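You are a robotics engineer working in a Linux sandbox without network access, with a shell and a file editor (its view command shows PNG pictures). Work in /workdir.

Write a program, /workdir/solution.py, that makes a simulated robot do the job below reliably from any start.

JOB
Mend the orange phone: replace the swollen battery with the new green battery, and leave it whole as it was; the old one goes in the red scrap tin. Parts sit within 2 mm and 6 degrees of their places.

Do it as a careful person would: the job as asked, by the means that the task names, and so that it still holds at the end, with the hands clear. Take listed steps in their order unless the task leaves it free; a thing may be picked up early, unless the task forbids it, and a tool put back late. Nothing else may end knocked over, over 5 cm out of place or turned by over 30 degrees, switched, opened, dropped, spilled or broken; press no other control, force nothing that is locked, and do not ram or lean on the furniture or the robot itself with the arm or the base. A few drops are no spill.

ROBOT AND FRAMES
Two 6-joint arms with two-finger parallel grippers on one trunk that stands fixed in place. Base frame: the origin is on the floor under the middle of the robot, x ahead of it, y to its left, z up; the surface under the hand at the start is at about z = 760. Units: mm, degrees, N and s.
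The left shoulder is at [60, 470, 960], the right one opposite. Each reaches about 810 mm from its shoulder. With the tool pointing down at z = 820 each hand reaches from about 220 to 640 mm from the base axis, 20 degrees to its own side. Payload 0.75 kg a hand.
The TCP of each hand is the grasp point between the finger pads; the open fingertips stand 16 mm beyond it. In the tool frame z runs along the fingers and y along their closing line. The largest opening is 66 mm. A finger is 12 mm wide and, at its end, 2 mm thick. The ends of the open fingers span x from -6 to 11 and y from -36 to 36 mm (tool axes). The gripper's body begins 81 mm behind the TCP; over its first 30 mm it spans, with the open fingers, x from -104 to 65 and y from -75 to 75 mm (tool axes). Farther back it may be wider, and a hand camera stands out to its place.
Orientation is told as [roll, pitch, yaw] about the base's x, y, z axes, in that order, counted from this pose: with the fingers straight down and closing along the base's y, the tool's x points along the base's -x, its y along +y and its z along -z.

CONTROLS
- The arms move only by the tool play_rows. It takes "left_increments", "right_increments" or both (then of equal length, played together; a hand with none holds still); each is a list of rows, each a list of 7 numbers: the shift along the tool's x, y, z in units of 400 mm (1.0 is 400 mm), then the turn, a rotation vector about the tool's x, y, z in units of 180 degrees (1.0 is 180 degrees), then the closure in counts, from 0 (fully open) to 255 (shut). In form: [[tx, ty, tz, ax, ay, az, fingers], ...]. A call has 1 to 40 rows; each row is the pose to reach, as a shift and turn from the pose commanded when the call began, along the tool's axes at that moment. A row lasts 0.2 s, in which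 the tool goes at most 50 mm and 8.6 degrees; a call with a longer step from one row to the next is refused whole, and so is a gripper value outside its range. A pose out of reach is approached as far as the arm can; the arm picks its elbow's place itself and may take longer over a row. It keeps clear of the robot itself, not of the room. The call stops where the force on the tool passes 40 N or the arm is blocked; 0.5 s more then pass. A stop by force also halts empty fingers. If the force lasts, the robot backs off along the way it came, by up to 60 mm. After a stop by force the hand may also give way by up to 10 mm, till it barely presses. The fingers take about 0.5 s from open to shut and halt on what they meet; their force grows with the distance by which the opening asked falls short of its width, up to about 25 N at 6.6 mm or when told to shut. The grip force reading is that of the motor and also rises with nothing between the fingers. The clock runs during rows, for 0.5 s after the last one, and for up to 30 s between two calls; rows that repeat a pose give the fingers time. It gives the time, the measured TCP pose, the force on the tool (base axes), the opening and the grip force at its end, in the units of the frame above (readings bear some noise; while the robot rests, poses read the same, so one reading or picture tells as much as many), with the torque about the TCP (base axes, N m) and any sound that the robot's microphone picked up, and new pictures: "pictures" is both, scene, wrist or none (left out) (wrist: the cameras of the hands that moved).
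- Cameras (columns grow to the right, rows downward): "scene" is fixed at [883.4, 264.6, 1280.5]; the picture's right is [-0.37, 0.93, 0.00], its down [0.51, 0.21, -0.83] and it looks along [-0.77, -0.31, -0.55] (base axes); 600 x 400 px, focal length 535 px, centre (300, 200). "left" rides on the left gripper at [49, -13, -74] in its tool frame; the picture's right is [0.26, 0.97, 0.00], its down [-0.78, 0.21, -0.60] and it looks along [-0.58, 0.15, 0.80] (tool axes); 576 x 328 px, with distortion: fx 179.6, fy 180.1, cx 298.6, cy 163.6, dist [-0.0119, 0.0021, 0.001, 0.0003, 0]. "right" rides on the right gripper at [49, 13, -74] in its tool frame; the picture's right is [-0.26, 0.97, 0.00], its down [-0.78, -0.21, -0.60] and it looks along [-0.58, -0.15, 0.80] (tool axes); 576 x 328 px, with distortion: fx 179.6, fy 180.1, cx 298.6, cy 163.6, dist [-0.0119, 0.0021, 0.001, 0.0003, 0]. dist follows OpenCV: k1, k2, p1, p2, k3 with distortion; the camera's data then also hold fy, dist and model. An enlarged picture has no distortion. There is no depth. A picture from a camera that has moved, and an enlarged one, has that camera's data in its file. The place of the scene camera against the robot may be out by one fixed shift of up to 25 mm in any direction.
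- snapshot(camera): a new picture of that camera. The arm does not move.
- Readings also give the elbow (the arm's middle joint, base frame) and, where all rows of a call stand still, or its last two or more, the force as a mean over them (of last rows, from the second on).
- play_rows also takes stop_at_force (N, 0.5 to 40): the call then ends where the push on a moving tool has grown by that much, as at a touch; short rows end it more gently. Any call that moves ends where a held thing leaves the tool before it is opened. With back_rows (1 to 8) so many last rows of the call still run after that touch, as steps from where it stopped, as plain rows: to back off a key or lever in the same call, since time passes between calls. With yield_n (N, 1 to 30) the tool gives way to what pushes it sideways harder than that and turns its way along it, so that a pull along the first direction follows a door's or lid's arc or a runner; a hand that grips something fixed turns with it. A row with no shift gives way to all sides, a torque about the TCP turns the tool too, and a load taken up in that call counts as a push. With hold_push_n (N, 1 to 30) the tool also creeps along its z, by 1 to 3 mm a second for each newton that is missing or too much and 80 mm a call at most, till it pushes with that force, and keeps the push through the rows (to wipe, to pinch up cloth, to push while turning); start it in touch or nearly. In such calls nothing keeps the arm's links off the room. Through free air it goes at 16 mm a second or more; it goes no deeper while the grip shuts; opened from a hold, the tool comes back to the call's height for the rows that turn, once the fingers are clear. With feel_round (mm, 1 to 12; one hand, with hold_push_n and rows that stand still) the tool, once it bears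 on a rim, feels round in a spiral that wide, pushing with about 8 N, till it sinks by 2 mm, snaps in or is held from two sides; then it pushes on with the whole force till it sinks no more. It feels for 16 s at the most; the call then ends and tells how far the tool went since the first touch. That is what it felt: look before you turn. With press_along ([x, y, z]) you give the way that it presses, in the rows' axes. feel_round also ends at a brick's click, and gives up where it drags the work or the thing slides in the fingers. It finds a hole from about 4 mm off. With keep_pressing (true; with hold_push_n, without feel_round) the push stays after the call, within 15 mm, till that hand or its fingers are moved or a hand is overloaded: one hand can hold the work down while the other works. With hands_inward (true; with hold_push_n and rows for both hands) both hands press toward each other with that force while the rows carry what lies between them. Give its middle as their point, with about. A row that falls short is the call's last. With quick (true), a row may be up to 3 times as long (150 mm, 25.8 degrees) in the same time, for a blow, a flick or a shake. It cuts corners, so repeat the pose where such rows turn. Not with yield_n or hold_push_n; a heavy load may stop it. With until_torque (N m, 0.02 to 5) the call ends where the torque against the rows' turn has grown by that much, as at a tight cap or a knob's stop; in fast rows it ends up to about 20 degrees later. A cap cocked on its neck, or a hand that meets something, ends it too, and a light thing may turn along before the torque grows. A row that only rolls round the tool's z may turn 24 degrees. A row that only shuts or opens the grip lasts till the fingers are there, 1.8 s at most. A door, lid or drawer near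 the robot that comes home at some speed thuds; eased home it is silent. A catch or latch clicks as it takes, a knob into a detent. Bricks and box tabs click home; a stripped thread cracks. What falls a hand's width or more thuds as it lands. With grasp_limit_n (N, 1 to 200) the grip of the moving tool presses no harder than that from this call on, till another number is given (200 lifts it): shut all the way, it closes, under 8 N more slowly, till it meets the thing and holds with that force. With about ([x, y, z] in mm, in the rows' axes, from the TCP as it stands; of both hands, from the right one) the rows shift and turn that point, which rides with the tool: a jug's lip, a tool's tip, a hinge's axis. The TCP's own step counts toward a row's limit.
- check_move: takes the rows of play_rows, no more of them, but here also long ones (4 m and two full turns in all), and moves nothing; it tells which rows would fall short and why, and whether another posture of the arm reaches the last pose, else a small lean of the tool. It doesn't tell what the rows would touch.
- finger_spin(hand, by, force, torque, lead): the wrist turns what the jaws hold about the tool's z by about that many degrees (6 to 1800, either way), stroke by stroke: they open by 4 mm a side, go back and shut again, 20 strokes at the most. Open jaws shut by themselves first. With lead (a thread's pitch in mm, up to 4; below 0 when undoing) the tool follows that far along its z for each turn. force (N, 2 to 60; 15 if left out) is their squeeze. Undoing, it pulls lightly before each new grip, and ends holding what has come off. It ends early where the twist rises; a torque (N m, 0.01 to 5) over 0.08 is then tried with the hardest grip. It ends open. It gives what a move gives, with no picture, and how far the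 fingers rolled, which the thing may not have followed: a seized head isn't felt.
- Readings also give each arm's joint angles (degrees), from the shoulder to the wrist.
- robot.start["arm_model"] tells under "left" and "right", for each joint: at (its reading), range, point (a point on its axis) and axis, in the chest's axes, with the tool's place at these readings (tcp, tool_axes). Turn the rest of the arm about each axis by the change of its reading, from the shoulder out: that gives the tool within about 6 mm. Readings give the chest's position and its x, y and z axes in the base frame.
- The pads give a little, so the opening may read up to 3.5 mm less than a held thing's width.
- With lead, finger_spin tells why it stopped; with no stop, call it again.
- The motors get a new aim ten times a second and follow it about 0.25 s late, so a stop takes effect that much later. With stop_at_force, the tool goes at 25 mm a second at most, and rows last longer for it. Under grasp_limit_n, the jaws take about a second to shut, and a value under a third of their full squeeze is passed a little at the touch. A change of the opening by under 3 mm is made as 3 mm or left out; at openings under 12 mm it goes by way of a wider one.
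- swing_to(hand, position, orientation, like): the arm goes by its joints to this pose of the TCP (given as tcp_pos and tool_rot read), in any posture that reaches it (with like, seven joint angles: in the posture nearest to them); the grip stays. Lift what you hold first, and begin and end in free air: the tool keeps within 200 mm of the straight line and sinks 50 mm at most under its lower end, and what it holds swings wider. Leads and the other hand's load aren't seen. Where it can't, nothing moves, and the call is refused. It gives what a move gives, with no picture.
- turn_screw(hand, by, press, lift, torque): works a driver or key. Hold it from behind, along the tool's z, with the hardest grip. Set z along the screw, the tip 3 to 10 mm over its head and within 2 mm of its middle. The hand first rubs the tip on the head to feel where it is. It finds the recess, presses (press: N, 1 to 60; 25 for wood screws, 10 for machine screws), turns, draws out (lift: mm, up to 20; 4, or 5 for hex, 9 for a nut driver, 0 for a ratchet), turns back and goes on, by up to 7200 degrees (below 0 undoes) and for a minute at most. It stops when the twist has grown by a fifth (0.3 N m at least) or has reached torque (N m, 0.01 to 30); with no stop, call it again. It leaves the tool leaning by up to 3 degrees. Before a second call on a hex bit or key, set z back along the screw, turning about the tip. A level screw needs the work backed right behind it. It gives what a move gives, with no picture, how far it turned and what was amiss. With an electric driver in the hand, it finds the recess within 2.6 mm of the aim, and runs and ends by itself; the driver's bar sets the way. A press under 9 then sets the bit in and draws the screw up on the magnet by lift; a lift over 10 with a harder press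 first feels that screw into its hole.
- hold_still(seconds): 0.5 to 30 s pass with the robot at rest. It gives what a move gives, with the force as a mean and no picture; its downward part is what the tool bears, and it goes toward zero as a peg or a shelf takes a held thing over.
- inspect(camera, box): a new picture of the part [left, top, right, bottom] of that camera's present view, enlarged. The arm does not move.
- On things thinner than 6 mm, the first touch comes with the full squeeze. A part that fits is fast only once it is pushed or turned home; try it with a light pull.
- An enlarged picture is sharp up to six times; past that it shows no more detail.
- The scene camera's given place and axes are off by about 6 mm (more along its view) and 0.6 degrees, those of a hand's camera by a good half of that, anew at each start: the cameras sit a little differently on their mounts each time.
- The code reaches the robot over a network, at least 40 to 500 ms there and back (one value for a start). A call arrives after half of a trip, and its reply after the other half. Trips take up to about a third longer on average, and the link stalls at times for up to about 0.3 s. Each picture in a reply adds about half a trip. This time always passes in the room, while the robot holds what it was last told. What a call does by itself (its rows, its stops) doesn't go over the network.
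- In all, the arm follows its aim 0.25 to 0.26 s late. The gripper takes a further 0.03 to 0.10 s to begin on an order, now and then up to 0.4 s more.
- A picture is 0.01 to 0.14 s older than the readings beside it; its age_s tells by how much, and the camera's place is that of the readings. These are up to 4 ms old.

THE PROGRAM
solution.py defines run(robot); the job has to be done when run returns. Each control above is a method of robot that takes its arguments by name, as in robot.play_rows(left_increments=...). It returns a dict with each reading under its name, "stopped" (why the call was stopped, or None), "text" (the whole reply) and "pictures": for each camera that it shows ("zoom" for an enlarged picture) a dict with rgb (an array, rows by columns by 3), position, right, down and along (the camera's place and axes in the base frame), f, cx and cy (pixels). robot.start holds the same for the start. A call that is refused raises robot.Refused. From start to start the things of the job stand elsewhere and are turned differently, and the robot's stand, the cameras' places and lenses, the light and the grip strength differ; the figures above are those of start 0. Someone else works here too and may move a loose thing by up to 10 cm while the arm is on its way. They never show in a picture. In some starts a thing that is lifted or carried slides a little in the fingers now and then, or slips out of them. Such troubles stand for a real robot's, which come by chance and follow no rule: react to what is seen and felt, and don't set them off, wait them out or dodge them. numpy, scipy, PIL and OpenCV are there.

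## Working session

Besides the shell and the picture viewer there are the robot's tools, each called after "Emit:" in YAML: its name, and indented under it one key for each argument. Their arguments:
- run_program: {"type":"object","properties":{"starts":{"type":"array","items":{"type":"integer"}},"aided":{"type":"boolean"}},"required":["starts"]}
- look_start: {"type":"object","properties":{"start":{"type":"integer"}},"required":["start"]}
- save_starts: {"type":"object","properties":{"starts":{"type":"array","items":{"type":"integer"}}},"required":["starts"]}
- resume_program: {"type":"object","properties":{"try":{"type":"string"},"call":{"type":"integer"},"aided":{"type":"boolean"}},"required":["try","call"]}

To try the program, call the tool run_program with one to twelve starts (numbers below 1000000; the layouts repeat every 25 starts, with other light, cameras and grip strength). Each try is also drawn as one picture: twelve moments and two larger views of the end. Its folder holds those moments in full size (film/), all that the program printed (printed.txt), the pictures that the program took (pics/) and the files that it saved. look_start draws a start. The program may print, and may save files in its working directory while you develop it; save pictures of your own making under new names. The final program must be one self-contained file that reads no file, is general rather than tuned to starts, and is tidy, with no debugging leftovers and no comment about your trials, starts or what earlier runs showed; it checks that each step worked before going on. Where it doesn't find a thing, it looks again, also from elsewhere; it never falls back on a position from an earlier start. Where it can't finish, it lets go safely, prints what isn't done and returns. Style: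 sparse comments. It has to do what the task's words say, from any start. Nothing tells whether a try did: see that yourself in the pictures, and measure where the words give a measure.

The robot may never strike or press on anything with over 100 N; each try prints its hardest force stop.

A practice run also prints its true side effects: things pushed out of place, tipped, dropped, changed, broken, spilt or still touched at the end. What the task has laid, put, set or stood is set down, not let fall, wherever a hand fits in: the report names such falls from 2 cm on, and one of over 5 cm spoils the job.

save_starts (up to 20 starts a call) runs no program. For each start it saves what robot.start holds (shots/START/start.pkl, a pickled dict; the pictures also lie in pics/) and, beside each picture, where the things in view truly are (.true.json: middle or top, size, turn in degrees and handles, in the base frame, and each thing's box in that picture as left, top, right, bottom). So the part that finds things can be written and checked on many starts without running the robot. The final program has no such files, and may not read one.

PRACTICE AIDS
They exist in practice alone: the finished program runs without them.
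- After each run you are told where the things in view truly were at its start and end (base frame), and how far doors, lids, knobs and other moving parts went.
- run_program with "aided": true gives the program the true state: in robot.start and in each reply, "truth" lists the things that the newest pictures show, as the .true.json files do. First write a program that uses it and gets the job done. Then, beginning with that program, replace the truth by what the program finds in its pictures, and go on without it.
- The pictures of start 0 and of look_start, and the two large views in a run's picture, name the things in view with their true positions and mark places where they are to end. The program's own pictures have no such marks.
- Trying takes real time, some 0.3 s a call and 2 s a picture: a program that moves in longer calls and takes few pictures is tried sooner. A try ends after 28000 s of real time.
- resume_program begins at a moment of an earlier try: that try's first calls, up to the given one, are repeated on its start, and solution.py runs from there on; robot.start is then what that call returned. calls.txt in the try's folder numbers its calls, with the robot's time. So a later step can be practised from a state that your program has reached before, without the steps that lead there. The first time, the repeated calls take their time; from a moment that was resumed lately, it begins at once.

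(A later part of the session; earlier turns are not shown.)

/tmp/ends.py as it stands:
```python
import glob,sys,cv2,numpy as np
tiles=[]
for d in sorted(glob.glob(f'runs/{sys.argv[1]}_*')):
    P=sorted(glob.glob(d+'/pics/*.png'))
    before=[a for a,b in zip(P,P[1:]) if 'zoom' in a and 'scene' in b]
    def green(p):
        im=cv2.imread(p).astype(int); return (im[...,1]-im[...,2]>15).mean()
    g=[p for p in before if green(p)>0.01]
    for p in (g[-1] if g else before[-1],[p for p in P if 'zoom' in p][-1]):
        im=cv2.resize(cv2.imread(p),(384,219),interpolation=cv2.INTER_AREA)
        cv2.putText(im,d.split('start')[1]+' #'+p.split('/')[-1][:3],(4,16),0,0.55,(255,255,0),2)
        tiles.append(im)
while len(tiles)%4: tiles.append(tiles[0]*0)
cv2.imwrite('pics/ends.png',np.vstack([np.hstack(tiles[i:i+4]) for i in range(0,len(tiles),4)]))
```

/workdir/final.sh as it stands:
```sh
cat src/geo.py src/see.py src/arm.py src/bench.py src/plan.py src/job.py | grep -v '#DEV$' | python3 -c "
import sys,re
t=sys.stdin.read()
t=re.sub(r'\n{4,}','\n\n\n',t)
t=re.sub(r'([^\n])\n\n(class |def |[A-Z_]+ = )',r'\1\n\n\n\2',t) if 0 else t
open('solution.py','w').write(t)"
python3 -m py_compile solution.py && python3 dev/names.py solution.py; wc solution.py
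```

Emit:
run_program:
  starts: [309,305]
  aided: true

```text
start 309: the program ran to its end; ended at 765 s after 501 calls; force stops 0; side effects: none; picture: runs/129_start309/film.png
truly, at the start (base frame, mm): orange phone middle [381.0, 163.0, 767.0], turned -66.0 degrees; new green battery middle [343.0, 48.0, 779.0], turned -62.0 degrees; orange battery door middle [367.0, 157.0, 772.0], turned -66.0 degrees; red scrap tin top [400.0, 299.0, 764.0], turned -75.0 degrees; battery rest middle [343.0, 48.0, 768.0], turned -62.0 degrees; red scrap tin middle [400.0, 299.0, 771.0], turned -75.0 degrees; flat screwdriver middle [562.0, -24.0, 765.0], turned 4.0 degrees; star screwdriver middle [562.0, -52.0, 765.0], turned 1.0 degrees; cross-head screwdriver middle [562.0, -80.0, 765.0], turned -2.0 degrees; plastic pry tool middle [560.0, 15.0, 762.0], turned 2.0 degrees; cleaning brush middle [570.0, -145.0, 768.0], turned 0.0 degrees; scrap circuit board middle [557.0, 317.0, 765.0], turned -87.0 degrees; scrap circuit board middle [563.0, 205.0, 765.0], turned -87.0 degrees; scrap tray middle [560.0, 260.0, 775.0], turned -87.0 degrees; scrap circuit board middle [560.0, 261.0, 765.0], turned -87.0 degrees; small steel dish middle [600.0, -225.0, 774.0], turned -90.0 degrees
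truly, at the end (base frame, mm): orange phone middle [384.0, 163.0, 767.0], turned -66.0 degrees; orange battery door middle [370.0, 156.0, 772.0], turned -66.0 degrees; swollen battery middle [400.0, 301.0, 767.0], turned 75.0 degrees; red scrap tin top [400.0, 299.0, 764.0], turned -75.0 degrees; red scrap tin middle [400.0, 299.0, 771.0], turned -75.0 degrees; scrap tray middle [560.0, 260.0, 775.0], turned -87.0 degrees; scrap circuit board middle [560.0, 261.0, 765.0], turned -87.0 degrees; scrap circuit board middle [557.0, 317.0, 765.0], turned -87.0 degrees; scrap circuit board middle [563.0, 205.0, 765.0], turned -87.0 degrees; battery rest middle [343.0, 48.0, 768.0], turned -62.0 degrees; black test lead plug middle [545.0, -424.0, 797.0], turned -90.0 degrees; kitchen scale tare button middle [714.0, 195.0, 779.0], slid to -0.0 (shut 0.0, open 2.0); red test lead plug middle [545.0, -456.0, 797.0], turned -90.0 degrees; plastic pry tool middle [560.0, 15.0, 762.0], turned 2.0 degrees; cleaning brush middle [570.0, -145.0, 768.0], turned 0.0 degrees; small steel dish middle [600.0, -225.0, 774.0], turned -90.0 degrees
truly, parts that move: kitchen scale tare button slides from 0 (shut) to 2 (open) mm: -0 at the start, -0 to -0 on the way, -0 at the end; multimeter dial turns from 0 (shut) to 100 (open) degrees: 0 at the start, 0 to 0 on the way, 0 at the end
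Trouble: the phone is not where it was
Trouble: the phone is not where it was
Trouble: the tin is not where it was
Trouble: the new battery is not where it was
Trouble: stopped in row 4 (right hand): the held thing left the tool; the commanded pose is now the measured one
Trouble: the new battery is not where it was
Done.

start 305: the program ran to its end; ended at 698 s after 497 calls; force stops 0; side effects: none; picture: runs/129_start305/film.png
truly, at the start (base frame, mm): orange phone middle [435.0, 28.0, 767.0], turned -78.0 degrees; new green battery middle [402.0, -73.0, 779.0], turned -110.0 degrees; orange battery door middle [420.0, 25.0, 772.0], turned -78.0 degrees; red scrap tin top [409.0, 131.0, 764.0], turned 7.0 degrees; red scrap tin middle [409.0, 131.0, 771.0], turned 7.0 degrees; battery rest middle [402.0, -73.0, 768.0], turned -110.0 degrees; star screwdriver middle [612.0, -102.0, 765.0], turned 1.0 degrees; flat screwdriver middle [612.0, -74.0, 765.0], turned 4.0 degrees; cross-head screwdriver middle [612.0, -130.0, 765.0], turned -2.0 degrees; scrap circuit board middle [613.0, 155.0, 765.0], turned -87.0 degrees; scrap tray middle [610.0, 210.0, 775.0], turned -87.0 degrees; scrap circuit board middle [610.0, 211.0, 765.0], turned -87.0 degrees; plastic pry tool middle [610.0, -35.0, 762.0], turned 2.0 degrees; cleaning brush middle [620.0, -195.0, 768.0], turned 0.0 degrees; scrap circuit board middle [607.0, 267.0, 765.0], turned -87.0 degrees
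truly, at the end (base frame, mm): orange phone middle [442.0, 34.0, 767.0], turned -76.0 degrees; orange battery door middle [427.0, 30.0, 772.0], turned -76.0 degrees; swollen battery middle [398.0, 136.0, 767.0], turned 156.0 degrees; red scrap tin top [409.0, 135.0, 764.0], turned 7.0 degrees; red scrap tin middle [409.0, 135.0, 771.0], turned 7.0 degrees; battery rest middle [402.0, -73.0, 768.0], turned -110.0 degrees; scrap tray middle [610.0, 210.0, 775.0], turned -87.0 degrees; cleaning brush middle [620.0, -195.0, 768.0], turned 0.0 degrees; cross-head screwdriver middle [612.0, -130.0, 765.0], turned -2.0 degrees; black test lead plug middle [595.0, -474.0, 797.0], turned -90.0 degrees; star screwdriver middle [612.0, -102.0, 765.0], turned 1.0 degrees; small steel dish middle [650.0, -275.0, 774.0], turned -90.0 degrees; flat screwdriver middle [612.0, -74.0, 765.0], turned 4.0 degrees; red test lead plug middle [595.0, -506.0, 797.0], turned -90.0 degrees; black test lead middle [660.0, -382.0, 765.0]; multimeter dial middle [648.0, -490.0, 794.0], turned to 0.0 degrees (shut 0.0, open 100.0)
truly, parts that move: kitchen scale tare button slides from 0 (shut) to 2 (open) mm: -0 at the start, -0 to -0 on the way, -0 at the end; multimeter dial turns from 0 (shut) to 100 (open) degrees: 0 at the start, 0 to 0 on the way, 0 at the end
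Trouble: the phone is not where it was
Trouble: the phone is not where it was
Trouble: the phone is not where it was
Trouble: stopped in row 14 (right hand): the held thing left the tool; the commanded pose is now the measured one
Trouble: stopped in row 5 (left hand): the held thing left the tool; the commanded pose is now the measured one
Trouble: stopped in row 1 (left hand): the held thing left the tool; the commanded pose is now the measured one
Trouble: the phone is not where it was
Trouble: the phone is not where it was
Trouble: the phone is not where it was
Trouble: the tin is not where it was
Trouble: the swollen battery is not where it was
Trouble: the new battery is not where it was
Trouble: the phone is not where it was
Done.
```

```bash
cd /workdir && awk '/== put the swollen/,/== fit the new/' runs/129_start305/log.txt | egrep -v "settled|pull|truth|at call" | sed 's/  */ /g; s/ tip \[[^]]*\]//' | cut -c1-150 | tail -42
```

```text
 BLINDED tin [393. 113.5]
Trouble: the tin is not where it was
 #274 scene tin NOT FOUND 0
 #277 left held old at [ 428.5 18.9 796.1 -0.4 0.5 -113.5] 0.88
 left lowered 3 [ 1.7 -1.5 10.7 -0.4 -0.1 0.4] F [ 0.3 -0.1 12.5]
 #286 left wide old at [ 430.4 18.2 757.9 0.1 -0. -112.8] [[0.93, 0.96], [0.65, 0.56], [0.67, 0.45]]
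 #287 left zoom old at [ 430.3 18.2 758.8 0.1 0.1 -113. ] 1.0
 hunt tin 380.0 70.0 [[0.83, 0.94]]
 #294 left wide old at [ 427. 16.7 754.4 0.2 0.1 -113.4] [[0.75, 0.99]]
 #295 left zoom old at [ 427. 17.1 754.9 0.6 1.5 -113.1] 0.98
 scrapped 96.84 -5.09
 fetch swollen battery left [ 0. 0. 2.5 0. -10. 0. ] 1.14
 #298 left wide old at [ 427.3 16.7 754.4 0.2 0.2 -113.4] [[0.69, 0.99]]
 #299 left zoom old at [ 427.2 17.3 755.1 0.5 1.3 -113.3] 1.0
 #307 left zoom old at [ 426.3 17.7 754.8 0.5 1.3 -113.2] 0.01
Trouble: the swollen battery is not where it was
 #310 scene old MOVED to [ 474.8 -30.4 755.1 0. 0. -117.3] from [ 427.2 17.3 755.1 0.5 1.3 -113.3] 0
 #312 right wide old at [ 483.5 -23.1 757.7 -0.2 0.2 -114.1] [[0.89, 0.96]]
 #313 right zoom old at [ 483. -23.5 758.4 -0.4 0.4 -114.1] 0.98
 scrapped 144.81 -1.59
 fetch swollen battery left [ 0. 0. 3.3 0. -20. 90. ] 4.57
 #316 left wide old at [ 478.5 -28.4 754. -0.2 -0.6 -116.7] [[0.64, 0.64]]
 #317 left zoom old at [ 478.5 -28.4 754.1 -1.1 -0.9 -116.6] 1.0
 left lowered 6 [ 1.7 -1.6 20.5 -0.5 -0.4 0.3] F [-1.3 1.3 6.6]
 drawn 12 [-0.7 -0. 5.5]
 #334 left wide old at [ 484.5 -23. 754.4 -0.1 -0.2 -116. ] [[0.7, 0.66]]
 #335 left zoom old at [ 481.9 -21.7 754.5 -1.1 -1. -116.3] 1.0
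 #339 left zoom old at [ 482.3 -21.5 755.4 -1.2 -1. -116.2] 1.0
 #349 left zoom old at [ 482.9 -21.6 755.4 -1.2 -1. -116. ] 0.99
 #351 left zoom old at [ 483.9 -20.8 755.7 -1.1 -0.9 -116.2] 1.0
 #354 left held old at [ 411.2 115.7 793.3 0.6 -0.5 -112.4] 0.76
 #354 left wide tin at [405.4 130.1 754.3 -0.5 0.8 9.2] [[0.56, 0.81]]
 #355 left held old at [ 411.3 115.4 793. 0.6 -0.7 -112.5] 0.84
 #355 left zoom tin at [405.5 129.8 755.1 -0.7 1.3 9.2] 0.87
 #358 left held old at [ 407.9 129.3 801. 0.7 -0.4 -111. ] 0.82
 left lowered 10 [ 0.9 -1. 6. -0.1 -0.2 -0.4] F [ 1.4 -0.6 6.4]
 #374 left wide old at [ 387.8 133.5 765.9 -0.5 0.3 -111.6] [[1.03, 0.88], [0.71, 0.45], [0.71, 0.44]]
 #375 left zoom old at [ 391. 132.6 764.2 -13.6 4.1 -108.9] 0.84
 #376 left wide tin at [404.4 132.9 754.3 -0. -0.2 8.7] [[0.76, 0.87]]
 #377 left zoom tin at [403.9 132.9 755.5 -0. 1.1 8.5] 0.86
 scrapped -11.5 8.68
== fit the new battery (call 378, t 545.8)
```

```bash
cd /workdir && sh final.sh && cp solution.py final_h.py && cp -r src src_v130 && diff final_g.py final_h.py; grep -n "DEV\|note(\|seen(s\|pic.found\|pic.last" solution.py
```

```text
undefined []
unused ['_', '__init__', 'run']
attrs never read []
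attrs unknown []
 1716 10225 78692 solution.py
120c120,122
<         warm = rise(redness - 0.45 * yellowness, 0.055, 0.085)
---
>         usual = np.percentile(redness[total > total.mean()], 75)
>         overexposed = rise(r, 228, 245) * rise(redness - usual, 0.015, 0.035)
>         warm = np.maximum(rise(redness - 0.45 * yellowness, 0.055, 0.085), overexposed)
895c897
<         s.hands, s.bench = hands, None
---
>         s.hands, s.bench, s.blind_spots = hands, None, []
990a993,996
>     def blindness(s, hand, T):
>         """Grows with each look that failed from about where this pose puts the hand's camera."""
>         return sum(rise(np.linalg.norm((T @ hand.mount)[:2, 3] - spot), 80, 20) for spot in s.blind_spots)
> 
999c1005
<             cost += s.hindrance(thing, start, grip) + s.hindrance(thing, goal, grip)
---
>             cost += sum(s.hindrance(thing, T, grip) + s.blindness(hand, T @ grip) / 2 for T in (start, goal))
1042c1048,1051
<         return min(((holder.strain(T @ HOLD) + max(worker.strain(T @ part.seat @ part.pull) for part in (s.door, s.old)), holder, worker)
---
>         def cost(hand, grip):
>             return hand.strain(T @ grip) + s.blindness(hand, T @ grip) / 2
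> 
>         return min(((cost(holder, HOLD) + max(cost(worker, part.seat @ part.pull) for part in (s.door, s.old)), holder, worker)
1217,1222c1226,1229
<     def look(s, hand, thing, reach=0, part=None):
<         """Measures a thing from the hand; with a reach, after searching that far round where it should be."""
<         T, tilt, share = thing.T, 1, 0
<         truing = reach and thing is s.phone and not s.site.held(hand)
<         if reach:
<             pic = s.view(hand, part=part)
---
>     def seek(s, hand, thing, reach, part):
>         """Searches a hand's view, then an enlarged part of it, which is exposed anew. Gives a pose or None, and its likely tilt."""
>         for around in (None, thing.box()):
>             pic = s.view(hand, around, part)
1224c1231
<                 T = s.site.find(pic, thing, raised(thing.T, dz), reach, tilt)
---
>                 T = s.site.find(pic, thing, raised(thing.T, dz), reach if around is None else min(reach, 40), tilt)
1226,1228c1233,1239
<                     break
<         if T is None and lean_of(thing.T) > 12:
<             T = thing.T
---
>                     return T, tilt
>         return thing.T if lean_of(thing.T) > 12 else None, tilt
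> 
>     def look(s, hand, thing, reach=0, part=None):
>         """Measures a thing from the hand; with a reach, after searching that far round where it should be."""
>         T, tilt = s.seek(hand, thing, reach, part) if reach else (thing.T, 1)
>         truing, share = reach and thing is s.phone and not s.site.held(hand), 0
1233a1245
>             s.site.blind_spots.append((hand.T @ hand.mount)[:2, 3])
```

Emit:
run_program:
  starts: [314,315,316,317,318,319,320,321,322,323,324,325]

```text
start 314: the program ran to its end; ended at 389 s after 297 calls; force stops 0; side effects: none; picture: runs/130_start314/film.png
truly, at the start (base frame, mm): orange phone middle [395.0, 55.0, 767.0], turned -80.0 degrees; new green battery middle [382.0, -97.0, 779.0], turned -101.0 degrees; orange battery door middle [380.0, 52.0, 772.0], turned -80.0 degrees; red scrap tin top [461.0, 210.0, 764.0], turned -101.0 degrees; battery rest middle [382.0, -97.0, 768.0], turned -101.0 degrees; flat screwdriver middle [612.0, -74.0, 765.0], turned 4.0 degrees; star screwdriver middle [612.0, -102.0, 765.0], turned 1.0 degrees; cross-head screwdriver middle [612.0, -130.0, 765.0], turned -2.0 degrees; plastic pry tool middle [610.0, -35.0, 762.0], turned 2.0 degrees; red scrap tin middle [461.0, 210.0, 771.0], turned -101.0 degrees; cleaning brush middle [620.0, -195.0, 768.0], turned 0.0 degrees; scrap circuit board middle [613.0, 155.0, 765.0], turned -87.0 degrees; scrap tray middle [610.0, 210.0, 775.0], turned -87.0 degrees; small steel dish middle [650.0, -275.0, 774.0], turned -90.0 degrees; scrap circuit board middle [610.0, 211.0, 765.0], turned -87.0 degrees
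truly, at the end (base frame, mm): orange phone middle [398.0, 53.0, 767.0], turned -80.0 degrees; orange battery door middle [383.0, 50.0, 772.0], turned -79.0 degrees; swollen battery middle [463.0, 207.0, 767.0], turned 109.0 degrees; red scrap tin top [461.0, 210.0, 764.0], turned -101.0 degrees; red scrap tin middle [461.0, 210.0, 771.0], turned -101.0 degrees; scrap circuit board middle [607.0, 267.0, 765.0], turned -87.0 degrees; scrap tray middle [610.0, 210.0, 775.0], turned -87.0 degrees; scrap circuit board middle [610.0, 211.0, 765.0], turned -87.0 degrees; battery rest middle [382.0, -97.0, 768.0], turned -101.0 degrees; scrap circuit board middle [613.0, 155.0, 765.0], turned -87.0 degrees; cleaning brush middle [620.0, -195.0, 768.0], turned 0.0 degrees; cross-head screwdriver middle [612.0, -130.0, 765.0], turned -2.0 degrees; black test lead plug middle [595.0, -474.0, 797.0], turned -90.0 degrees; star screwdriver middle [612.0, -102.0, 765.0], turned 1.0 degrees; kitchen scale tare button middle [764.0, 145.0, 779.0], slid to -0.0 (shut 0.0, open 2.0); small steel dish middle [650.0, -275.0, 774.0], turned -90.0 degrees
truly, parts that move: kitchen scale tare button slides from 0 (shut) to 2 (open) mm: -0 at the start, -0 to -0 on the way, -0 at the end
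Done.

start 315: the program ran to its end; ended at 327 s after 265 calls; force stops 0; side effects: none; picture: runs/130_start315/film.png
truly, at the start (base frame, mm): orange phone middle [348.0, 165.0, 767.0], turned -75.0 degrees; new green battery middle [305.0, 15.0, 779.0], turned -112.0 degrees; orange battery door middle [334.0, 161.0, 772.0], turned -75.0 degrees; red scrap tin top [388.0, 311.0, 764.0], turned -89.0 degrees; battery rest middle [305.0, 15.0, 768.0], turned -112.0 degrees; flat screwdriver middle [562.0, -24.0, 765.0], turned 4.0 degrees; star screwdriver middle [562.0, -52.0, 765.0], turned 1.0 degrees; cross-head screwdriver middle [562.0, -80.0, 765.0], turned -2.0 degrees; plastic pry tool middle [560.0, 15.0, 762.0], turned 2.0 degrees; cleaning brush middle [570.0, -145.0, 768.0], turned 0.0 degrees; red scrap tin middle [388.0, 311.0, 771.0], turned -89.0 degrees; scrap circuit board middle [563.0, 205.0, 765.0], turned -87.0 degrees; small steel dish middle [600.0, -225.0, 774.0], turned -90.0 degrees; scrap circuit board middle [557.0, 317.0, 765.0], turned -87.0 degrees; scrap tray middle [560.0, 260.0, 775.0], turned -87.0 degrees; scrap circuit board middle [560.0, 261.0, 765.0], turned -87.0 degrees
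truly, at the end (base frame, mm): orange phone middle [348.0, 167.0, 767.0], turned -75.0 degrees; orange battery door middle [334.0, 163.0, 772.0], turned -75.0 degrees; swollen battery middle [393.0, 311.0, 767.0], turned 92.0 degrees; red scrap tin top [388.0, 311.0, 764.0], turned -89.0 degrees; red scrap tin middle [388.0, 311.0, 771.0], turned -89.0 degrees; black test lead plug middle [545.0, -424.0, 797.0], turned -90.0 degrees; red test lead plug middle [545.0, -456.0, 797.0], turned -90.0 degrees; battery rest middle [305.0, 15.0, 768.0], turned -112.0 degrees; cleaning brush middle [570.0, -145.0, 768.0], turned 0.0 degrees; small steel dish middle [600.0, -225.0, 774.0], turned -90.0 degrees; black test lead middle [610.0, -332.0, 765.0]; cross-head screwdriver middle [562.0, -80.0, 765.0], turned -2.0 degrees; scrap circuit board middle [557.0, 317.0, 765.0], turned -87.0 degrees; multimeter dial middle [598.0, -440.0, 794.0], turned to 0.0 degrees (shut 0.0, open 100.0); scrap tray middle [560.0, 260.0, 775.0], turned -87.0 degrees; scrap circuit board middle [560.0, 261.0, 765.0], turned -87.0 degrees
truly, parts that move: multimeter dial turns from 0 (shut) to 100 (open) degrees: 0 at the start, 0 to 0 on the way, 0 at the end; kitchen scale tare button slides from 0 (shut) to 2 (open) mm: -0 at the start, -0 to -0 on the way, -0 at the end
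Done.

start 316: the program ran to its end; ended at 398 s after 328 calls; force stops 0; side effects: none; picture: runs/130_start316/film.png
truly, at the start (base frame, mm): orange phone middle [467.0, 67.0, 767.0], turned -94.0 degrees; new green battery middle [444.0, -80.0, 779.0], turned -80.0 degrees; orange battery door middle [452.0, 68.0, 772.0], turned -94.0 degrees; red scrap tin top [519.0, 204.0, 764.0], turned 116.0 degrees; battery rest middle [444.0, -80.0, 768.0], turned -80.0 degrees; red scrap tin middle [519.0, 204.0, 771.0], turned 116.0 degrees; star screwdriver middle [712.0, -102.0, 765.0], turned 1.0 degrees; cross-head screwdriver middle [712.0, -130.0, 765.0], turned -2.0 degrees; flat screwdriver middle [712.0, -74.0, 765.0], turned 4.0 degrees
truly, at the end (base frame, mm): orange phone middle [468.0, 63.0, 767.0], turned -94.0 degrees; orange battery door middle [453.0, 64.0, 772.0], turned -94.0 degrees; swollen battery middle [521.0, 202.0, 767.0], turned 176.0 degrees; red scrap tin top [520.0, 204.0, 764.0], turned 116.0 degrees; red scrap tin middle [520.0, 204.0, 771.0], turned 116.0 degrees; battery rest middle [444.0, -80.0, 768.0], turned -80.0 degrees
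truly, parts that move: kitchen scale tare button slides from 0 (shut) to 2 (open) mm: -0 at the start, -0 to -0 on the way, -0 at the end
Done.

start 317: the program ran to its end; ended at 345 s after 287 calls; force stops 0; side effects: none; picture: runs/130_start317/film.png
truly, at the start (base frame, mm): orange phone middle [372.0, 79.0, 767.0], turned -100.0 degrees; new green battery middle [433.0, -54.0, 779.0], turned -62.0 degrees; orange battery door middle [357.0, 82.0, 772.0], turned -100.0 degrees; red scrap tin top [379.0, 195.0, 764.0], turned -78.0 degrees; red scrap tin middle [379.0, 195.0, 771.0], turned -78.0 degrees; scrap circuit board middle [607.0, 267.0, 765.0], turned -87.0 degrees; scrap tray middle [610.0, 210.0, 775.0], turned -87.0 degrees; scrap circuit board middle [610.0, 211.0, 765.0], turned -87.0 degrees; battery rest middle [433.0, -54.0, 768.0], turned -62.0 degrees; scrap circuit board middle [613.0, 155.0, 765.0], turned -87.0 degrees; flat screwdriver middle [612.0, -74.0, 765.0], turned 4.0 degrees; star screwdriver middle [612.0, -102.0, 765.0], turned 1.0 degrees; cross-head screwdriver middle [612.0, -130.0, 765.0], turned -2.0 degrees; plastic pry tool middle [610.0, -35.0, 762.0], turned 2.0 degrees; kitchen scale tare button middle [764.0, 145.0, 779.0], slid to -0.0 (shut 0.0, open 2.0)
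truly, at the end (base frame, mm): orange phone middle [374.0, 82.0, 767.0], turned -100.0 degrees; orange battery door middle [359.0, 85.0, 772.0], turned -100.0 degrees; swollen battery middle [380.0, 194.0, 767.0], turned 103.0 degrees; red scrap tin top [379.0, 195.0, 764.0], turned -78.0 degrees; red scrap tin middle [379.0, 195.0, 771.0], turned -78.0 degrees; battery rest middle [433.0, -54.0, 768.0], turned -62.0 degrees; scrap tray middle [610.0, 210.0, 775.0], turned -87.0 degrees; scrap circuit board middle [610.0, 211.0, 765.0], turned -87.0 degrees; cleaning brush middle [620.0, -195.0, 768.0], turned 0.0 degrees; scrap circuit board middle [613.0, 155.0, 765.0], turned -87.0 degrees; cross-head screwdriver middle [612.0, -130.0, 765.0], turned -2.0 degrees; black test lead plug middle [595.0, -474.0, 797.0], turned -90.0 degrees; star screwdriver middle [612.0, -102.0, 765.0], turned 1.0 degrees; small steel dish middle [650.0, -275.0, 774.0], turned -90.0 degrees; flat screwdriver middle [612.0, -74.0, 765.0], turned 4.0 degrees; black test lead middle [660.0, -382.0, 765.0]
truly, parts that move: kitchen scale tare button slides from 0 (shut) to 2 (open) mm: -0 at the start, -0 to -0 on the way, -0 at the end; multimeter dial turns from 0 (shut) to 100 (open) degrees: 0 at the start, 0 to 0 on the way, 0 at the end
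Trouble: the door is not where it was
Done.

start 318: the program ran to its end; ended at 369 s after 309 calls; force stops 0; side effects: none; picture: runs/130_start318/film.png
truly, at the start (base frame, mm): orange phone middle [418.0, 41.0, 767.0], turned -95.0 degrees; new green battery middle [375.0, -51.0, 779.0], turned -112.0 degrees; orange battery door middle [403.0, 42.0, 772.0], turned -95.0 degrees; red scrap tin top [432.0, 188.0, 764.0], turned 138.0 degrees; battery rest middle [375.0, -51.0, 768.0], turned -112.0 degrees; red scrap tin middle [432.0, 188.0, 771.0], turned 138.0 degrees; star screwdriver middle [612.0, -102.0, 765.0], turned 1.0 degrees; flat screwdriver middle [612.0, -74.0, 765.0], turned 4.0 degrees; cross-head screwdriver middle [612.0, -130.0, 765.0], turned -2.0 degrees; plastic pry tool middle [610.0, -35.0, 762.0], turned 2.0 degrees; cleaning brush middle [620.0, -195.0, 768.0], turned 0.0 degrees; scrap circuit board middle [613.0, 155.0, 765.0], turned -87.0 degrees; scrap tray middle [610.0, 210.0, 775.0], turned -87.0 degrees; scrap circuit board middle [610.0, 211.0, 765.0], turned -87.0 degrees; scrap circuit board middle [607.0, 267.0, 765.0], turned -87.0 degrees; small steel dish middle [650.0, -275.0, 774.0], turned -90.0 degrees
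truly, at the end (base frame, mm): orange phone middle [418.0, 42.0, 767.0], turned -95.0 degrees; orange battery door middle [403.0, 43.0, 772.0], turned -95.0 degrees; swollen battery middle [432.0, 189.0, 767.0], turned 109.0 degrees; red scrap tin top [432.0, 189.0, 764.0], turned 138.0 degrees; red scrap tin middle [432.0, 189.0, 771.0], turned 138.0 degrees; battery rest middle [375.0, -51.0, 768.0], turned -112.0 degrees; scrap tray middle [610.0, 210.0, 775.0], turned -87.0 degrees; scrap circuit board middle [610.0, 211.0, 765.0], turned -87.0 degrees; scrap circuit board middle [607.0, 267.0, 765.0], turned -87.0 degrees; scrap circuit board middle [613.0, 155.0, 765.0], turned -87.0 degrees; cross-head screwdriver middle [612.0, -130.0, 765.0], turned -2.0 degrees; star screwdriver middle [612.0, -102.0, 765.0], turned 1.0 degrees; cleaning brush middle [620.0, -195.0, 768.0], turned 0.0 degrees; flat screwdriver middle [612.0, -74.0, 765.0], turned 4.0 degrees
truly, parts that move: kitchen scale tare button slides from 0 (shut) to 2 (open) mm: -0 at the start, -0 to -0 on the way, -0 at the end
Done.

start 319: the program ran to its end; ended at 382 s after 267 calls; force stops 0; side effects: none; picture: runs/130_start319/film.png
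truly, at the start (base frame, mm): orange phone middle [437.0, 65.0, 767.0], turned -109.0 degrees; new green battery middle [431.0, -64.0, 779.0], turned -97.0 degrees; orange battery door middle [423.0, 70.0, 772.0], turned -109.0 degrees; red scrap tin top [424.0, 198.0, 764.0], turned -81.0 degrees; battery rest middle [431.0, -64.0, 768.0], turned -97.0 degrees; red scrap tin middle [424.0, 198.0, 771.0], turned -81.0 degrees; scrap tray middle [610.0, 210.0, 775.0], turned -87.0 degrees; scrap circuit board middle [610.0, 211.0, 765.0], turned -87.0 degrees; flat screwdriver middle [612.0, -74.0, 765.0], turned 4.0 degrees; scrap circuit board middle [607.0, 267.0, 765.0], turned -87.0 degrees; star screwdriver middle [612.0, -102.0, 765.0], turned 1.0 degrees; scrap circuit board middle [613.0, 155.0, 765.0], turned -87.0 degrees; cross-head screwdriver middle [612.0, -130.0, 765.0], turned -2.0 degrees; plastic pry tool middle [610.0, -35.0, 762.0], turned 2.0 degrees; cleaning brush middle [620.0, -195.0, 768.0], turned 0.0 degrees; small steel dish middle [650.0, -275.0, 774.0], turned -90.0 degrees
truly, at the end (base frame, mm): orange phone middle [438.0, 64.0, 767.0], turned -110.0 degrees; orange battery door middle [424.0, 69.0, 772.0], turned -109.0 degrees; swollen battery middle [427.0, 197.0, 767.0], turned 99.0 degrees; red scrap tin top [424.0, 198.0, 764.0], turned -81.0 degrees; red scrap tin middle [424.0, 198.0, 771.0], turned -81.0 degrees; battery rest middle [431.0, -64.0, 768.0], turned -97.0 degrees; scrap tray middle [610.0, 210.0, 775.0], turned -87.0 degrees; scrap circuit board middle [610.0, 211.0, 765.0], turned -87.0 degrees; scrap circuit board middle [607.0, 267.0, 765.0], turned -87.0 degrees; scrap circuit board middle [613.0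, 155.0, 765.0], turned -87.0 degrees; cleaning brush middle [620.0, -195.0, 768.0], turned 0.0 degrees; black test lead plug middle [595.0, -474.0, 797.0], turned -90.0 degrees; star screwdriver middle [612.0, -102.0, 765.0], turned 1.0 degrees; small steel dish middle [650.0, -275.0, 774.0], turned -90.0 degrees; flat screwdriver middle [612.0, -74.0, 765.0], turned 4.0 degrees; red test lead plug middle [595.0, -506.0, 797.0], turned -90.0 degrees
truly, parts that move: kitchen scale tare button slides from 0 (shut) to 2 (open) mm: -0 at the start, -0 to -0 on the way, -0 at the end
Done.

start 320: the program ran to its end; ended at 391 s after 294 calls; force stops 0; side effects: none; picture: runs/130_start320/film.png
truly, at the start (base frame, mm): orange phone middle [355.0, 20.0, 767.0], turned -85.0 degrees; new green battery middle [418.0, -71.0, 779.0], turned -119.0 degrees; orange battery door middle [340.0, 19.0, 772.0], turned -85.0 degrees; red scrap tin top [395.0, 124.0, 764.0], turned -169.0 degrees; red scrap tin middle [395.0, 124.0, 771.0], turned -169.0 degrees; battery rest middle [418.0, -71.0, 768.0], turned -119.0 degrees; scrap tray middle [610.0, 210.0, 775.0], turned -87.0 degrees; scrap circuit board middle [610.0, 211.0, 765.0], turned -87.0 degrees; scrap circuit board middle [613.0, 155.0, 765.0], turned -87.0 degrees; scrap circuit board middle [607.0, 267.0, 765.0], turned -87.0 degrees; cross-head screwdriver middle [612.0, -130.0, 765.0], turned -2.0 degrees; star screwdriver middle [612.0, -102.0, 765.0], turned 1.0 degrees; flat screwdriver middle [612.0, -74.0, 765.0], turned 4.0 degrees; cleaning brush middle [620.0, -195.0, 768.0], turned 0.0 degrees; plastic pry tool middle [610.0, -35.0, 762.0], turned 2.0 degrees
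truly, at the end (base frame, mm): orange phone middle [355.0, 19.0, 767.0], turned -85.0 degrees; orange battery door middle [339.0, 18.0, 772.0], turned -85.0 degrees; swollen battery middle [397.0, 123.0, 767.0], turned 101.0 degrees; red scrap tin top [395.0, 124.0, 764.0], turned -169.0 degrees; red scrap tin middle [395.0, 124.0, 771.0], turned -169.0 degrees; battery rest middle [418.0, -71.0, 768.0], turned -119.0 degrees; scrap circuit board middle [607.0, 267.0, 765.0], turned -87.0 degrees; scrap tray middle [610.0, 210.0, 775.0], turned -87.0 degrees; scrap circuit board middle [610.0, 211.0, 765.0], turned -87.0 degrees; cleaning brush middle [620.0, -195.0, 768.0], turned 0.0 degrees; black test lead plug middle [595.0, -474.0, 797.0], turned -90.0 degrees; scrap circuit board middle [613.0, 155.0, 765.0], turned -87.0 degrees; small steel dish middle [650.0, -275.0, 774.0], turned -90.0 degrees; red test lead plug middle [595.0, -506.0, 797.0], turned -90.0 degrees; black test lead middle [660.0, -382.0, 765.0]; multimeter dial middle [648.0, -490.0, 794.0], turned to 0.0 degrees (shut 0.0, open 100.0)
truly, parts that move: kitchen scale tare button slides from 0 (shut) to 2 (open) mm: -0 at the start, -0 to -0 on the way, -0 at the end; multimeter dial turns from 0 (shut) to 100 (open) degrees: 0 at the start, 0 to 0 on the way, 0 at the end
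Done.

start 321: the program ran to its end; ended at 363 s after 290 calls; force stops 0; side effects: none; picture: runs/130_start321/film.png
truly, at the start (base frame, mm): orange phone middle [339.0, 82.0, 767.0], turned -77.0 degrees; new green battery middle [319.0, -72.0, 779.0], turned -94.0 degrees; orange battery door middle [324.0, 78.0, 772.0], turned -77.0 degrees; red scrap tin top [461.0, 185.0, 764.0], turned -89.0 degrees; battery rest middle [319.0, -72.0, 768.0], turned -94.0 degrees; red scrap tin middle [461.0, 185.0, 771.0], turned -89.0 degrees; scrap circuit board middle [607.0, 267.0, 765.0], turned -87.0 degrees; scrap tray middle [610.0, 210.0, 775.0], turned -87.0 degrees; scrap circuit board middle [610.0, 211.0, 765.0], turned -87.0 degrees; flat screwdriver middle [612.0, -74.0, 765.0], turned 4.0 degrees; star screwdriver middle [612.0, -102.0, 765.0], turned 1.0 degrees; cross-head screwdriver middle [612.0, -130.0, 765.0], turned -2.0 degrees; plastic pry tool middle [610.0, -35.0, 762.0], turned 2.0 degrees; cleaning brush middle [620.0, -195.0, 768.0], turned 0.0 degrees; small steel dish middle [650.0, -275.0, 774.0], turned -90.0 degrees
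truly, at the end (base frame, mm): orange phone middle [339.0, 82.0, 767.0], turned -78.0 degrees; orange battery door middle [324.0, 79.0, 772.0], turned -77.0 degrees; swollen battery middle [462.0, 186.0, 767.0], turned 121.0 degrees; red scrap tin top [461.0, 185.0, 764.0], turned -89.0 degrees; red scrap tin middle [461.0, 185.0, 771.0], turned -89.0 degrees; battery rest middle [319.0, -72.0, 768.0], turned -94.0 degrees; scrap circuit board middle [607.0, 267.0, 765.0], turned -87.0 degrees; scrap tray middle [610.0, 210.0, 775.0], turned -87.0 degrees; scrap circuit board middle [610.0, 211.0, 765.0], turned -87.0 degrees; cleaning brush middle [620.0, -195.0, 768.0], turned 0.0 degrees; black test lead plug middle [595.0, -474.0, 797.0], turned -90.0 degrees; scrap circuit board middle [613.0, 155.0, 765.0], turned -87.0 degrees; small steel dish middle [650.0, -275.0, 774.0], turned -90.0 degrees; red test lead plug middle [595.0, -506.0, 797.0], turned -90.0 degrees; black test lead middle [660.0, -382.0, 765.0]; multimeter dial middle [648.0, -490.0, 794.0], turned to 0.0 degrees (shut 0.0, open 100.0)
truly, parts that move: multimeter dial turns from 0 (shut) to 100 (open) degrees: 0 at the start, 0 to 0 on the way, 0 at the end
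Done.

start 322: the program ran to its end; ended at 404 s after 320 calls; force stops 0; side effects: none; picture: runs/130_start322/film.png
truly, at the start (base frame, mm): orange phone middle [314.0, 23.0, 767.0], turned -89.0 degrees; new green battery middle [426.0, -74.0, 779.0], turned -91.0 degrees; orange battery door middle [299.0, 22.0, 772.0], turned -89.0 degrees; red scrap tin top [324.0, 136.0, 764.0], turned 31.0 degrees; battery rest middle [426.0, -74.0, 768.0], turned -91.0 degrees; cross-head screwdriver middle [562.0, -130.0, 765.0], turned -2.0 degrees; star screwdriver middle [562.0, -102.0, 765.0], turned 1.0 degrees; red scrap tin middle [324.0, 136.0, 771.0], turned 31.0 degrees; flat screwdriver middle [562.0, -74.0, 765.0], turned 4.0 degrees; cleaning brush middle [570.0, -195.0, 768.0], turned 0.0 degrees; plastic pry tool middle [560.0, -35.0, 762.0], turned 2.0 degrees; small steel dish middle [600.0, -275.0, 774.0], turned -90.0 degrees; scrap tray middle [560.0, 210.0, 775.0], turned -87.0 degrees; scrap circuit board middle [560.0, 211.0, 765.0], turned -87.0 degrees; scrap circuit board middle [563.0, 155.0, 765.0], turned -87.0 degrees; scrap circuit board middle [557.0, 267.0, 765.0], turned -87.0 degrees
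truly, at the end (base frame, mm): orange phone middle [316.0, 24.0, 767.0], turned -88.0 degrees; orange battery door middle [300.0, 24.0, 771.0], turned -87.0 degrees; swollen battery middle [325.0, 132.0, 767.0], turned 122.0 degrees; red scrap tin top [324.0, 136.0, 764.0], turned 32.0 degrees; scrap tray middle [560.0, 210.0, 775.0], turned -87.0 degrees; scrap circuit board middle [560.0, 211.0, 765.0], turned -87.0 degrees; scrap circuit board middle [563.0, 155.0, 765.0], turned -87.0 degrees; red scrap tin middle [324.0, 136.0, 771.0], turned 32.0 degrees; battery rest middle [426.0, -74.0, 768.0], turned -91.0 degrees; cleaning brush middle [570.0, -195.0, 768.0], turned 0.0 degrees; kitchen scale tare button middle [714.0, 145.0, 779.0], slid to -0.0 (shut 0.0, open 2.0); cross-head screwdriver middle [562.0, -130.0, 765.0], turned -2.0 degrees; plastic pry tool middle [560.0, -35.0, 762.0], turned 2.0 degrees; black test lead plug middle [545.0, -474.0, 797.0], turned -90.0 degrees; small steel dish middle [600.0, -275.0, 774.0], turned -90.0 degrees; star screwdriver middle [562.0, -102.0, 765.0], turned 1.0 degrees
truly, parts that move: kitchen scale tare button slides from 0 (shut) to 2 (open) mm: -0 at the start, -0 to -0 on the way, -0 at the end
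Done.

start 323: the program ran to its end; ended at 581 s after 334 calls; force stops 0; side effects: none; picture: runs/130_start323/film.png
truly, at the start (base frame, mm): orange phone middle [454.0, 95.0, 767.0], turned -79.0 degrees; new green battery middle [479.0, -75.0, 779.0], turned -75.0 degrees; orange battery door middle [439.0, 92.0, 772.0], turned -79.0 degrees; red scrap tin top [456.0, 226.0, 764.0], turned -96.0 degrees; battery rest middle [479.0, -75.0, 768.0], turned -75.0 degrees; red scrap tin middle [456.0, 226.0, 771.0], turned -96.0 degrees; scrap circuit board middle [707.0, 267.0, 765.0], turned -87.0 degrees; scrap tray middle [710.0, 210.0, 775.0], turned -87.0 degrees; scrap circuit board middle [710.0, 211.0, 765.0], turned -87.0 degrees; flat screwdriver middle [712.0, -74.0, 765.0], turned 4.0 degrees; star screwdriver middle [712.0, -102.0, 765.0], turned 1.0 degrees; cross-head screwdriver middle [712.0, -130.0, 765.0], turned -2.0 degrees; scrap circuit board middle [713.0, 155.0, 765.0], turned -87.0 degrees; plastic pry tool middle [710.0, -35.0, 762.0], turned 2.0 degrees; cleaning brush middle [720.0, -195.0, 768.0], turned 0.0 degrees
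truly, at the end (base frame, mm): orange phone middle [454.0, 92.0, 767.0], turned -79.0 degrees; orange battery door middle [439.0, 89.0, 772.0], turned -79.0 degrees; swollen battery middle [460.0, 225.0, 767.0], turned 114.0 degrees; red scrap tin top [456.0, 226.0, 764.0], turned -96.0 degrees; red scrap tin middle [456.0, 226.0, 771.0], turned -96.0 degrees; battery rest middle [479.0, -75.0, 768.0], turned -75.0 degrees
truly, parts that move: kitchen scale tare button slides from 0 (shut) to 2 (open) mm: -0 at the start, -0 to -0 on the way, -0 at the end
Trouble: stopped in row 16 (right hand): the held thing left the tool; the commanded pose is now the measured one
Done.

start 324: the program ran to its end; ended at 441 s after 302 calls; force stops 0; side effects: none; picture: runs/130_start324/film.png
truly, at the start (base frame, mm): orange phone middle [350.0, -36.0, 767.0], turned -90.0 degrees; new green battery middle [488.0, 154.0, 779.0], turned -86.0 degrees; orange battery door middle [335.0, -36.0, 772.0], turned -90.0 degrees; red scrap tin top [361.0, 150.0, 764.0], turned -170.0 degrees; red scrap tin middle [361.0, 150.0, 771.0], turned -170.0 degrees; cleaning brush middle [620.0, -95.0, 768.0], turned 0.0 degrees; cross-head screwdriver middle [612.0, -30.0, 765.0], turned -2.0 degrees; star screwdriver middle [612.0, -2.0, 765.0], turned 1.0 degrees; small steel dish middle [650.0, -175.0, 774.0], turned -90.0 degrees; flat screwdriver middle [612.0, 26.0, 765.0], turned 4.0 degrees; battery rest middle [488.0, 154.0, 768.0], turned -86.0 degrees; black test lead middle [660.0, -282.0, 765.0]; plastic pry tool middle [610.0, 65.0, 762.0], turned 2.0 degrees; loudspeaker middle [720.0, -130.0, 762.0], turned -90.0 degrees; multimeter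 dial middle [648.0, -390.0, 794.0], turned to 0.0 degrees (shut 0.0, open 100.0); black test probe middle [686.0, -324.0, 766.0], turned 0.0 degrees
truly, at the end (base frame, mm): orange phone middle [354.0, -29.0, 767.0], turned -90.0 degrees; orange battery door middle [338.0, -29.0, 772.0], turned -90.0 degrees; swollen battery middle [362.0, 151.0, 767.0], turned 101.0 degrees; red scrap tin top [361.0, 150.0, 764.0], turned -170.0 degrees; red scrap tin middle [361.0, 150.0, 771.0], turned -170.0 degrees; battery rest middle [488.0, 154.0, 768.0], turned -86.0 degrees; black test lead plug middle [595.0, -374.0, 797.0], turned -90.0 degrees; scrap tray middle [610.0, 310.0, 775.0], turned -87.0 degrees; scrap circuit board middle [610.0, 311.0, 765.0], turned -87.0 degrees; scrap circuit board middle [613.0, 255.0, 765.0], turned -87.0 degrees; scrap circuit board middle [607.0, 367.0, 765.0], turned -87.0 degrees; red test lead plug middle [595.0, -406.0, 797.0], turned -90.0 degrees; cleaning brush middle [620.0, -95.0, 768.0], turned 0.0 degrees; cross-head screwdriver middle [612.0, -30.0, 765.0], turned -2.0 degrees; small steel dish middle [650.0, -175.0, 774.0], turned -90.0 degrees; star screwdriver middle [612.0, -2.0, 765.0], turned 1.0 degrees
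truly, parts that move: multimeter dial turns from 0 (shut) to 100 (open) degrees: 0 at the start, 0 to 0 on the way, 0 at the end
Trouble: the door lies elsewhere
Done.

start 325: the program ran to its end; ended at 433 s after 291 calls; force stops 0; side effects: none; picture: runs/130_start325/film.png
truly, at the start (base frame, mm): orange phone middle [422.0, 54.0, 767.0], turned -109.0 degrees; new green battery middle [419.0, -75.0, 779.0], turned -59.0 degrees; orange battery door middle [408.0, 59.0, 772.0], turned -109.0 degrees; red scrap tin top [437.0, 191.0, 764.0], turned -97.0 degrees; red scrap tin middle [437.0, 191.0, 771.0], turned -97.0 degrees; battery rest middle [419.0, -75.0, 768.0], turned -59.0 degrees; scrap tray middle [610.0, 210.0, 775.0], turned -87.0 degrees; scrap circuit board middle [610.0, 211.0, 765.0], turned -87.0 degrees; scrap circuit board middle [613.0, 155.0, 765.0], turned -87.0 degrees; scrap circuit board middle [607.0, 267.0, 765.0], turned -87.0 degrees; star screwdriver middle [612.0, -102.0, 765.0], turned 1.0 degrees; flat screwdriver middle [612.0, -74.0, 765.0], turned 4.0 degrees; cross-head screwdriver middle [612.0, -130.0, 765.0], turned -2.0 degrees
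truly, at the end (base frame, mm): orange phone middle [423.0, 54.0, 767.0], turned -109.0 degrees; orange battery door middle [409.0, 59.0, 772.0], turned -108.0 degrees; swollen battery middle [436.0, 190.0, 767.0], turned 113.0 degrees; red scrap tin top [437.0, 191.0, 764.0], turned -97.0 degrees; red scrap tin middle [437.0, 191.0, 771.0], turned -97.0 degrees; battery rest middle [419.0, -75.0, 768.0], turned -59.0 degrees; scrap circuit board middle [607.0, 267.0, 765.0], turned -87.0 degrees; scrap tray middle [610.0, 210.0, 775.0], turned -87.0 degrees; scrap circuit board middle [610.0, 211.0, 765.0], turned -87.0 degrees; cleaning brush middle [620.0, -195.0, 768.0], turned 0.0 degrees; cross-head screwdriver middle [612.0, -130.0, 765.0], turned -2.0 degrees; black test lead plug middle [595.0, -474.0, 797.0], turned -90.0 degrees; scrap circuit board middle [613.0, 155.0, 765.0], turned -87.0 degrees; star screwdriver middle [612.0, -102.0, 765.0], turned 1.0 degrees; small steel dish middle [650.0, -275.0, 774.0], turned -90.0 degrees; red test lead plug middle [595.0, -506.0, 797.0], turned -90.0 degrees
truly, parts that move: kitchen scale tare button slides from 0 (shut) to 2 (open) mm: -0 at the start, -0 to -0 on the way, -0 at the end
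Trouble: the door lies elsewhere
Done.
```

```bash
cd /workdir && python3 /tmp/ends.py 130 && cmp solution.py final_h.py && echo same
```

```text
same
```

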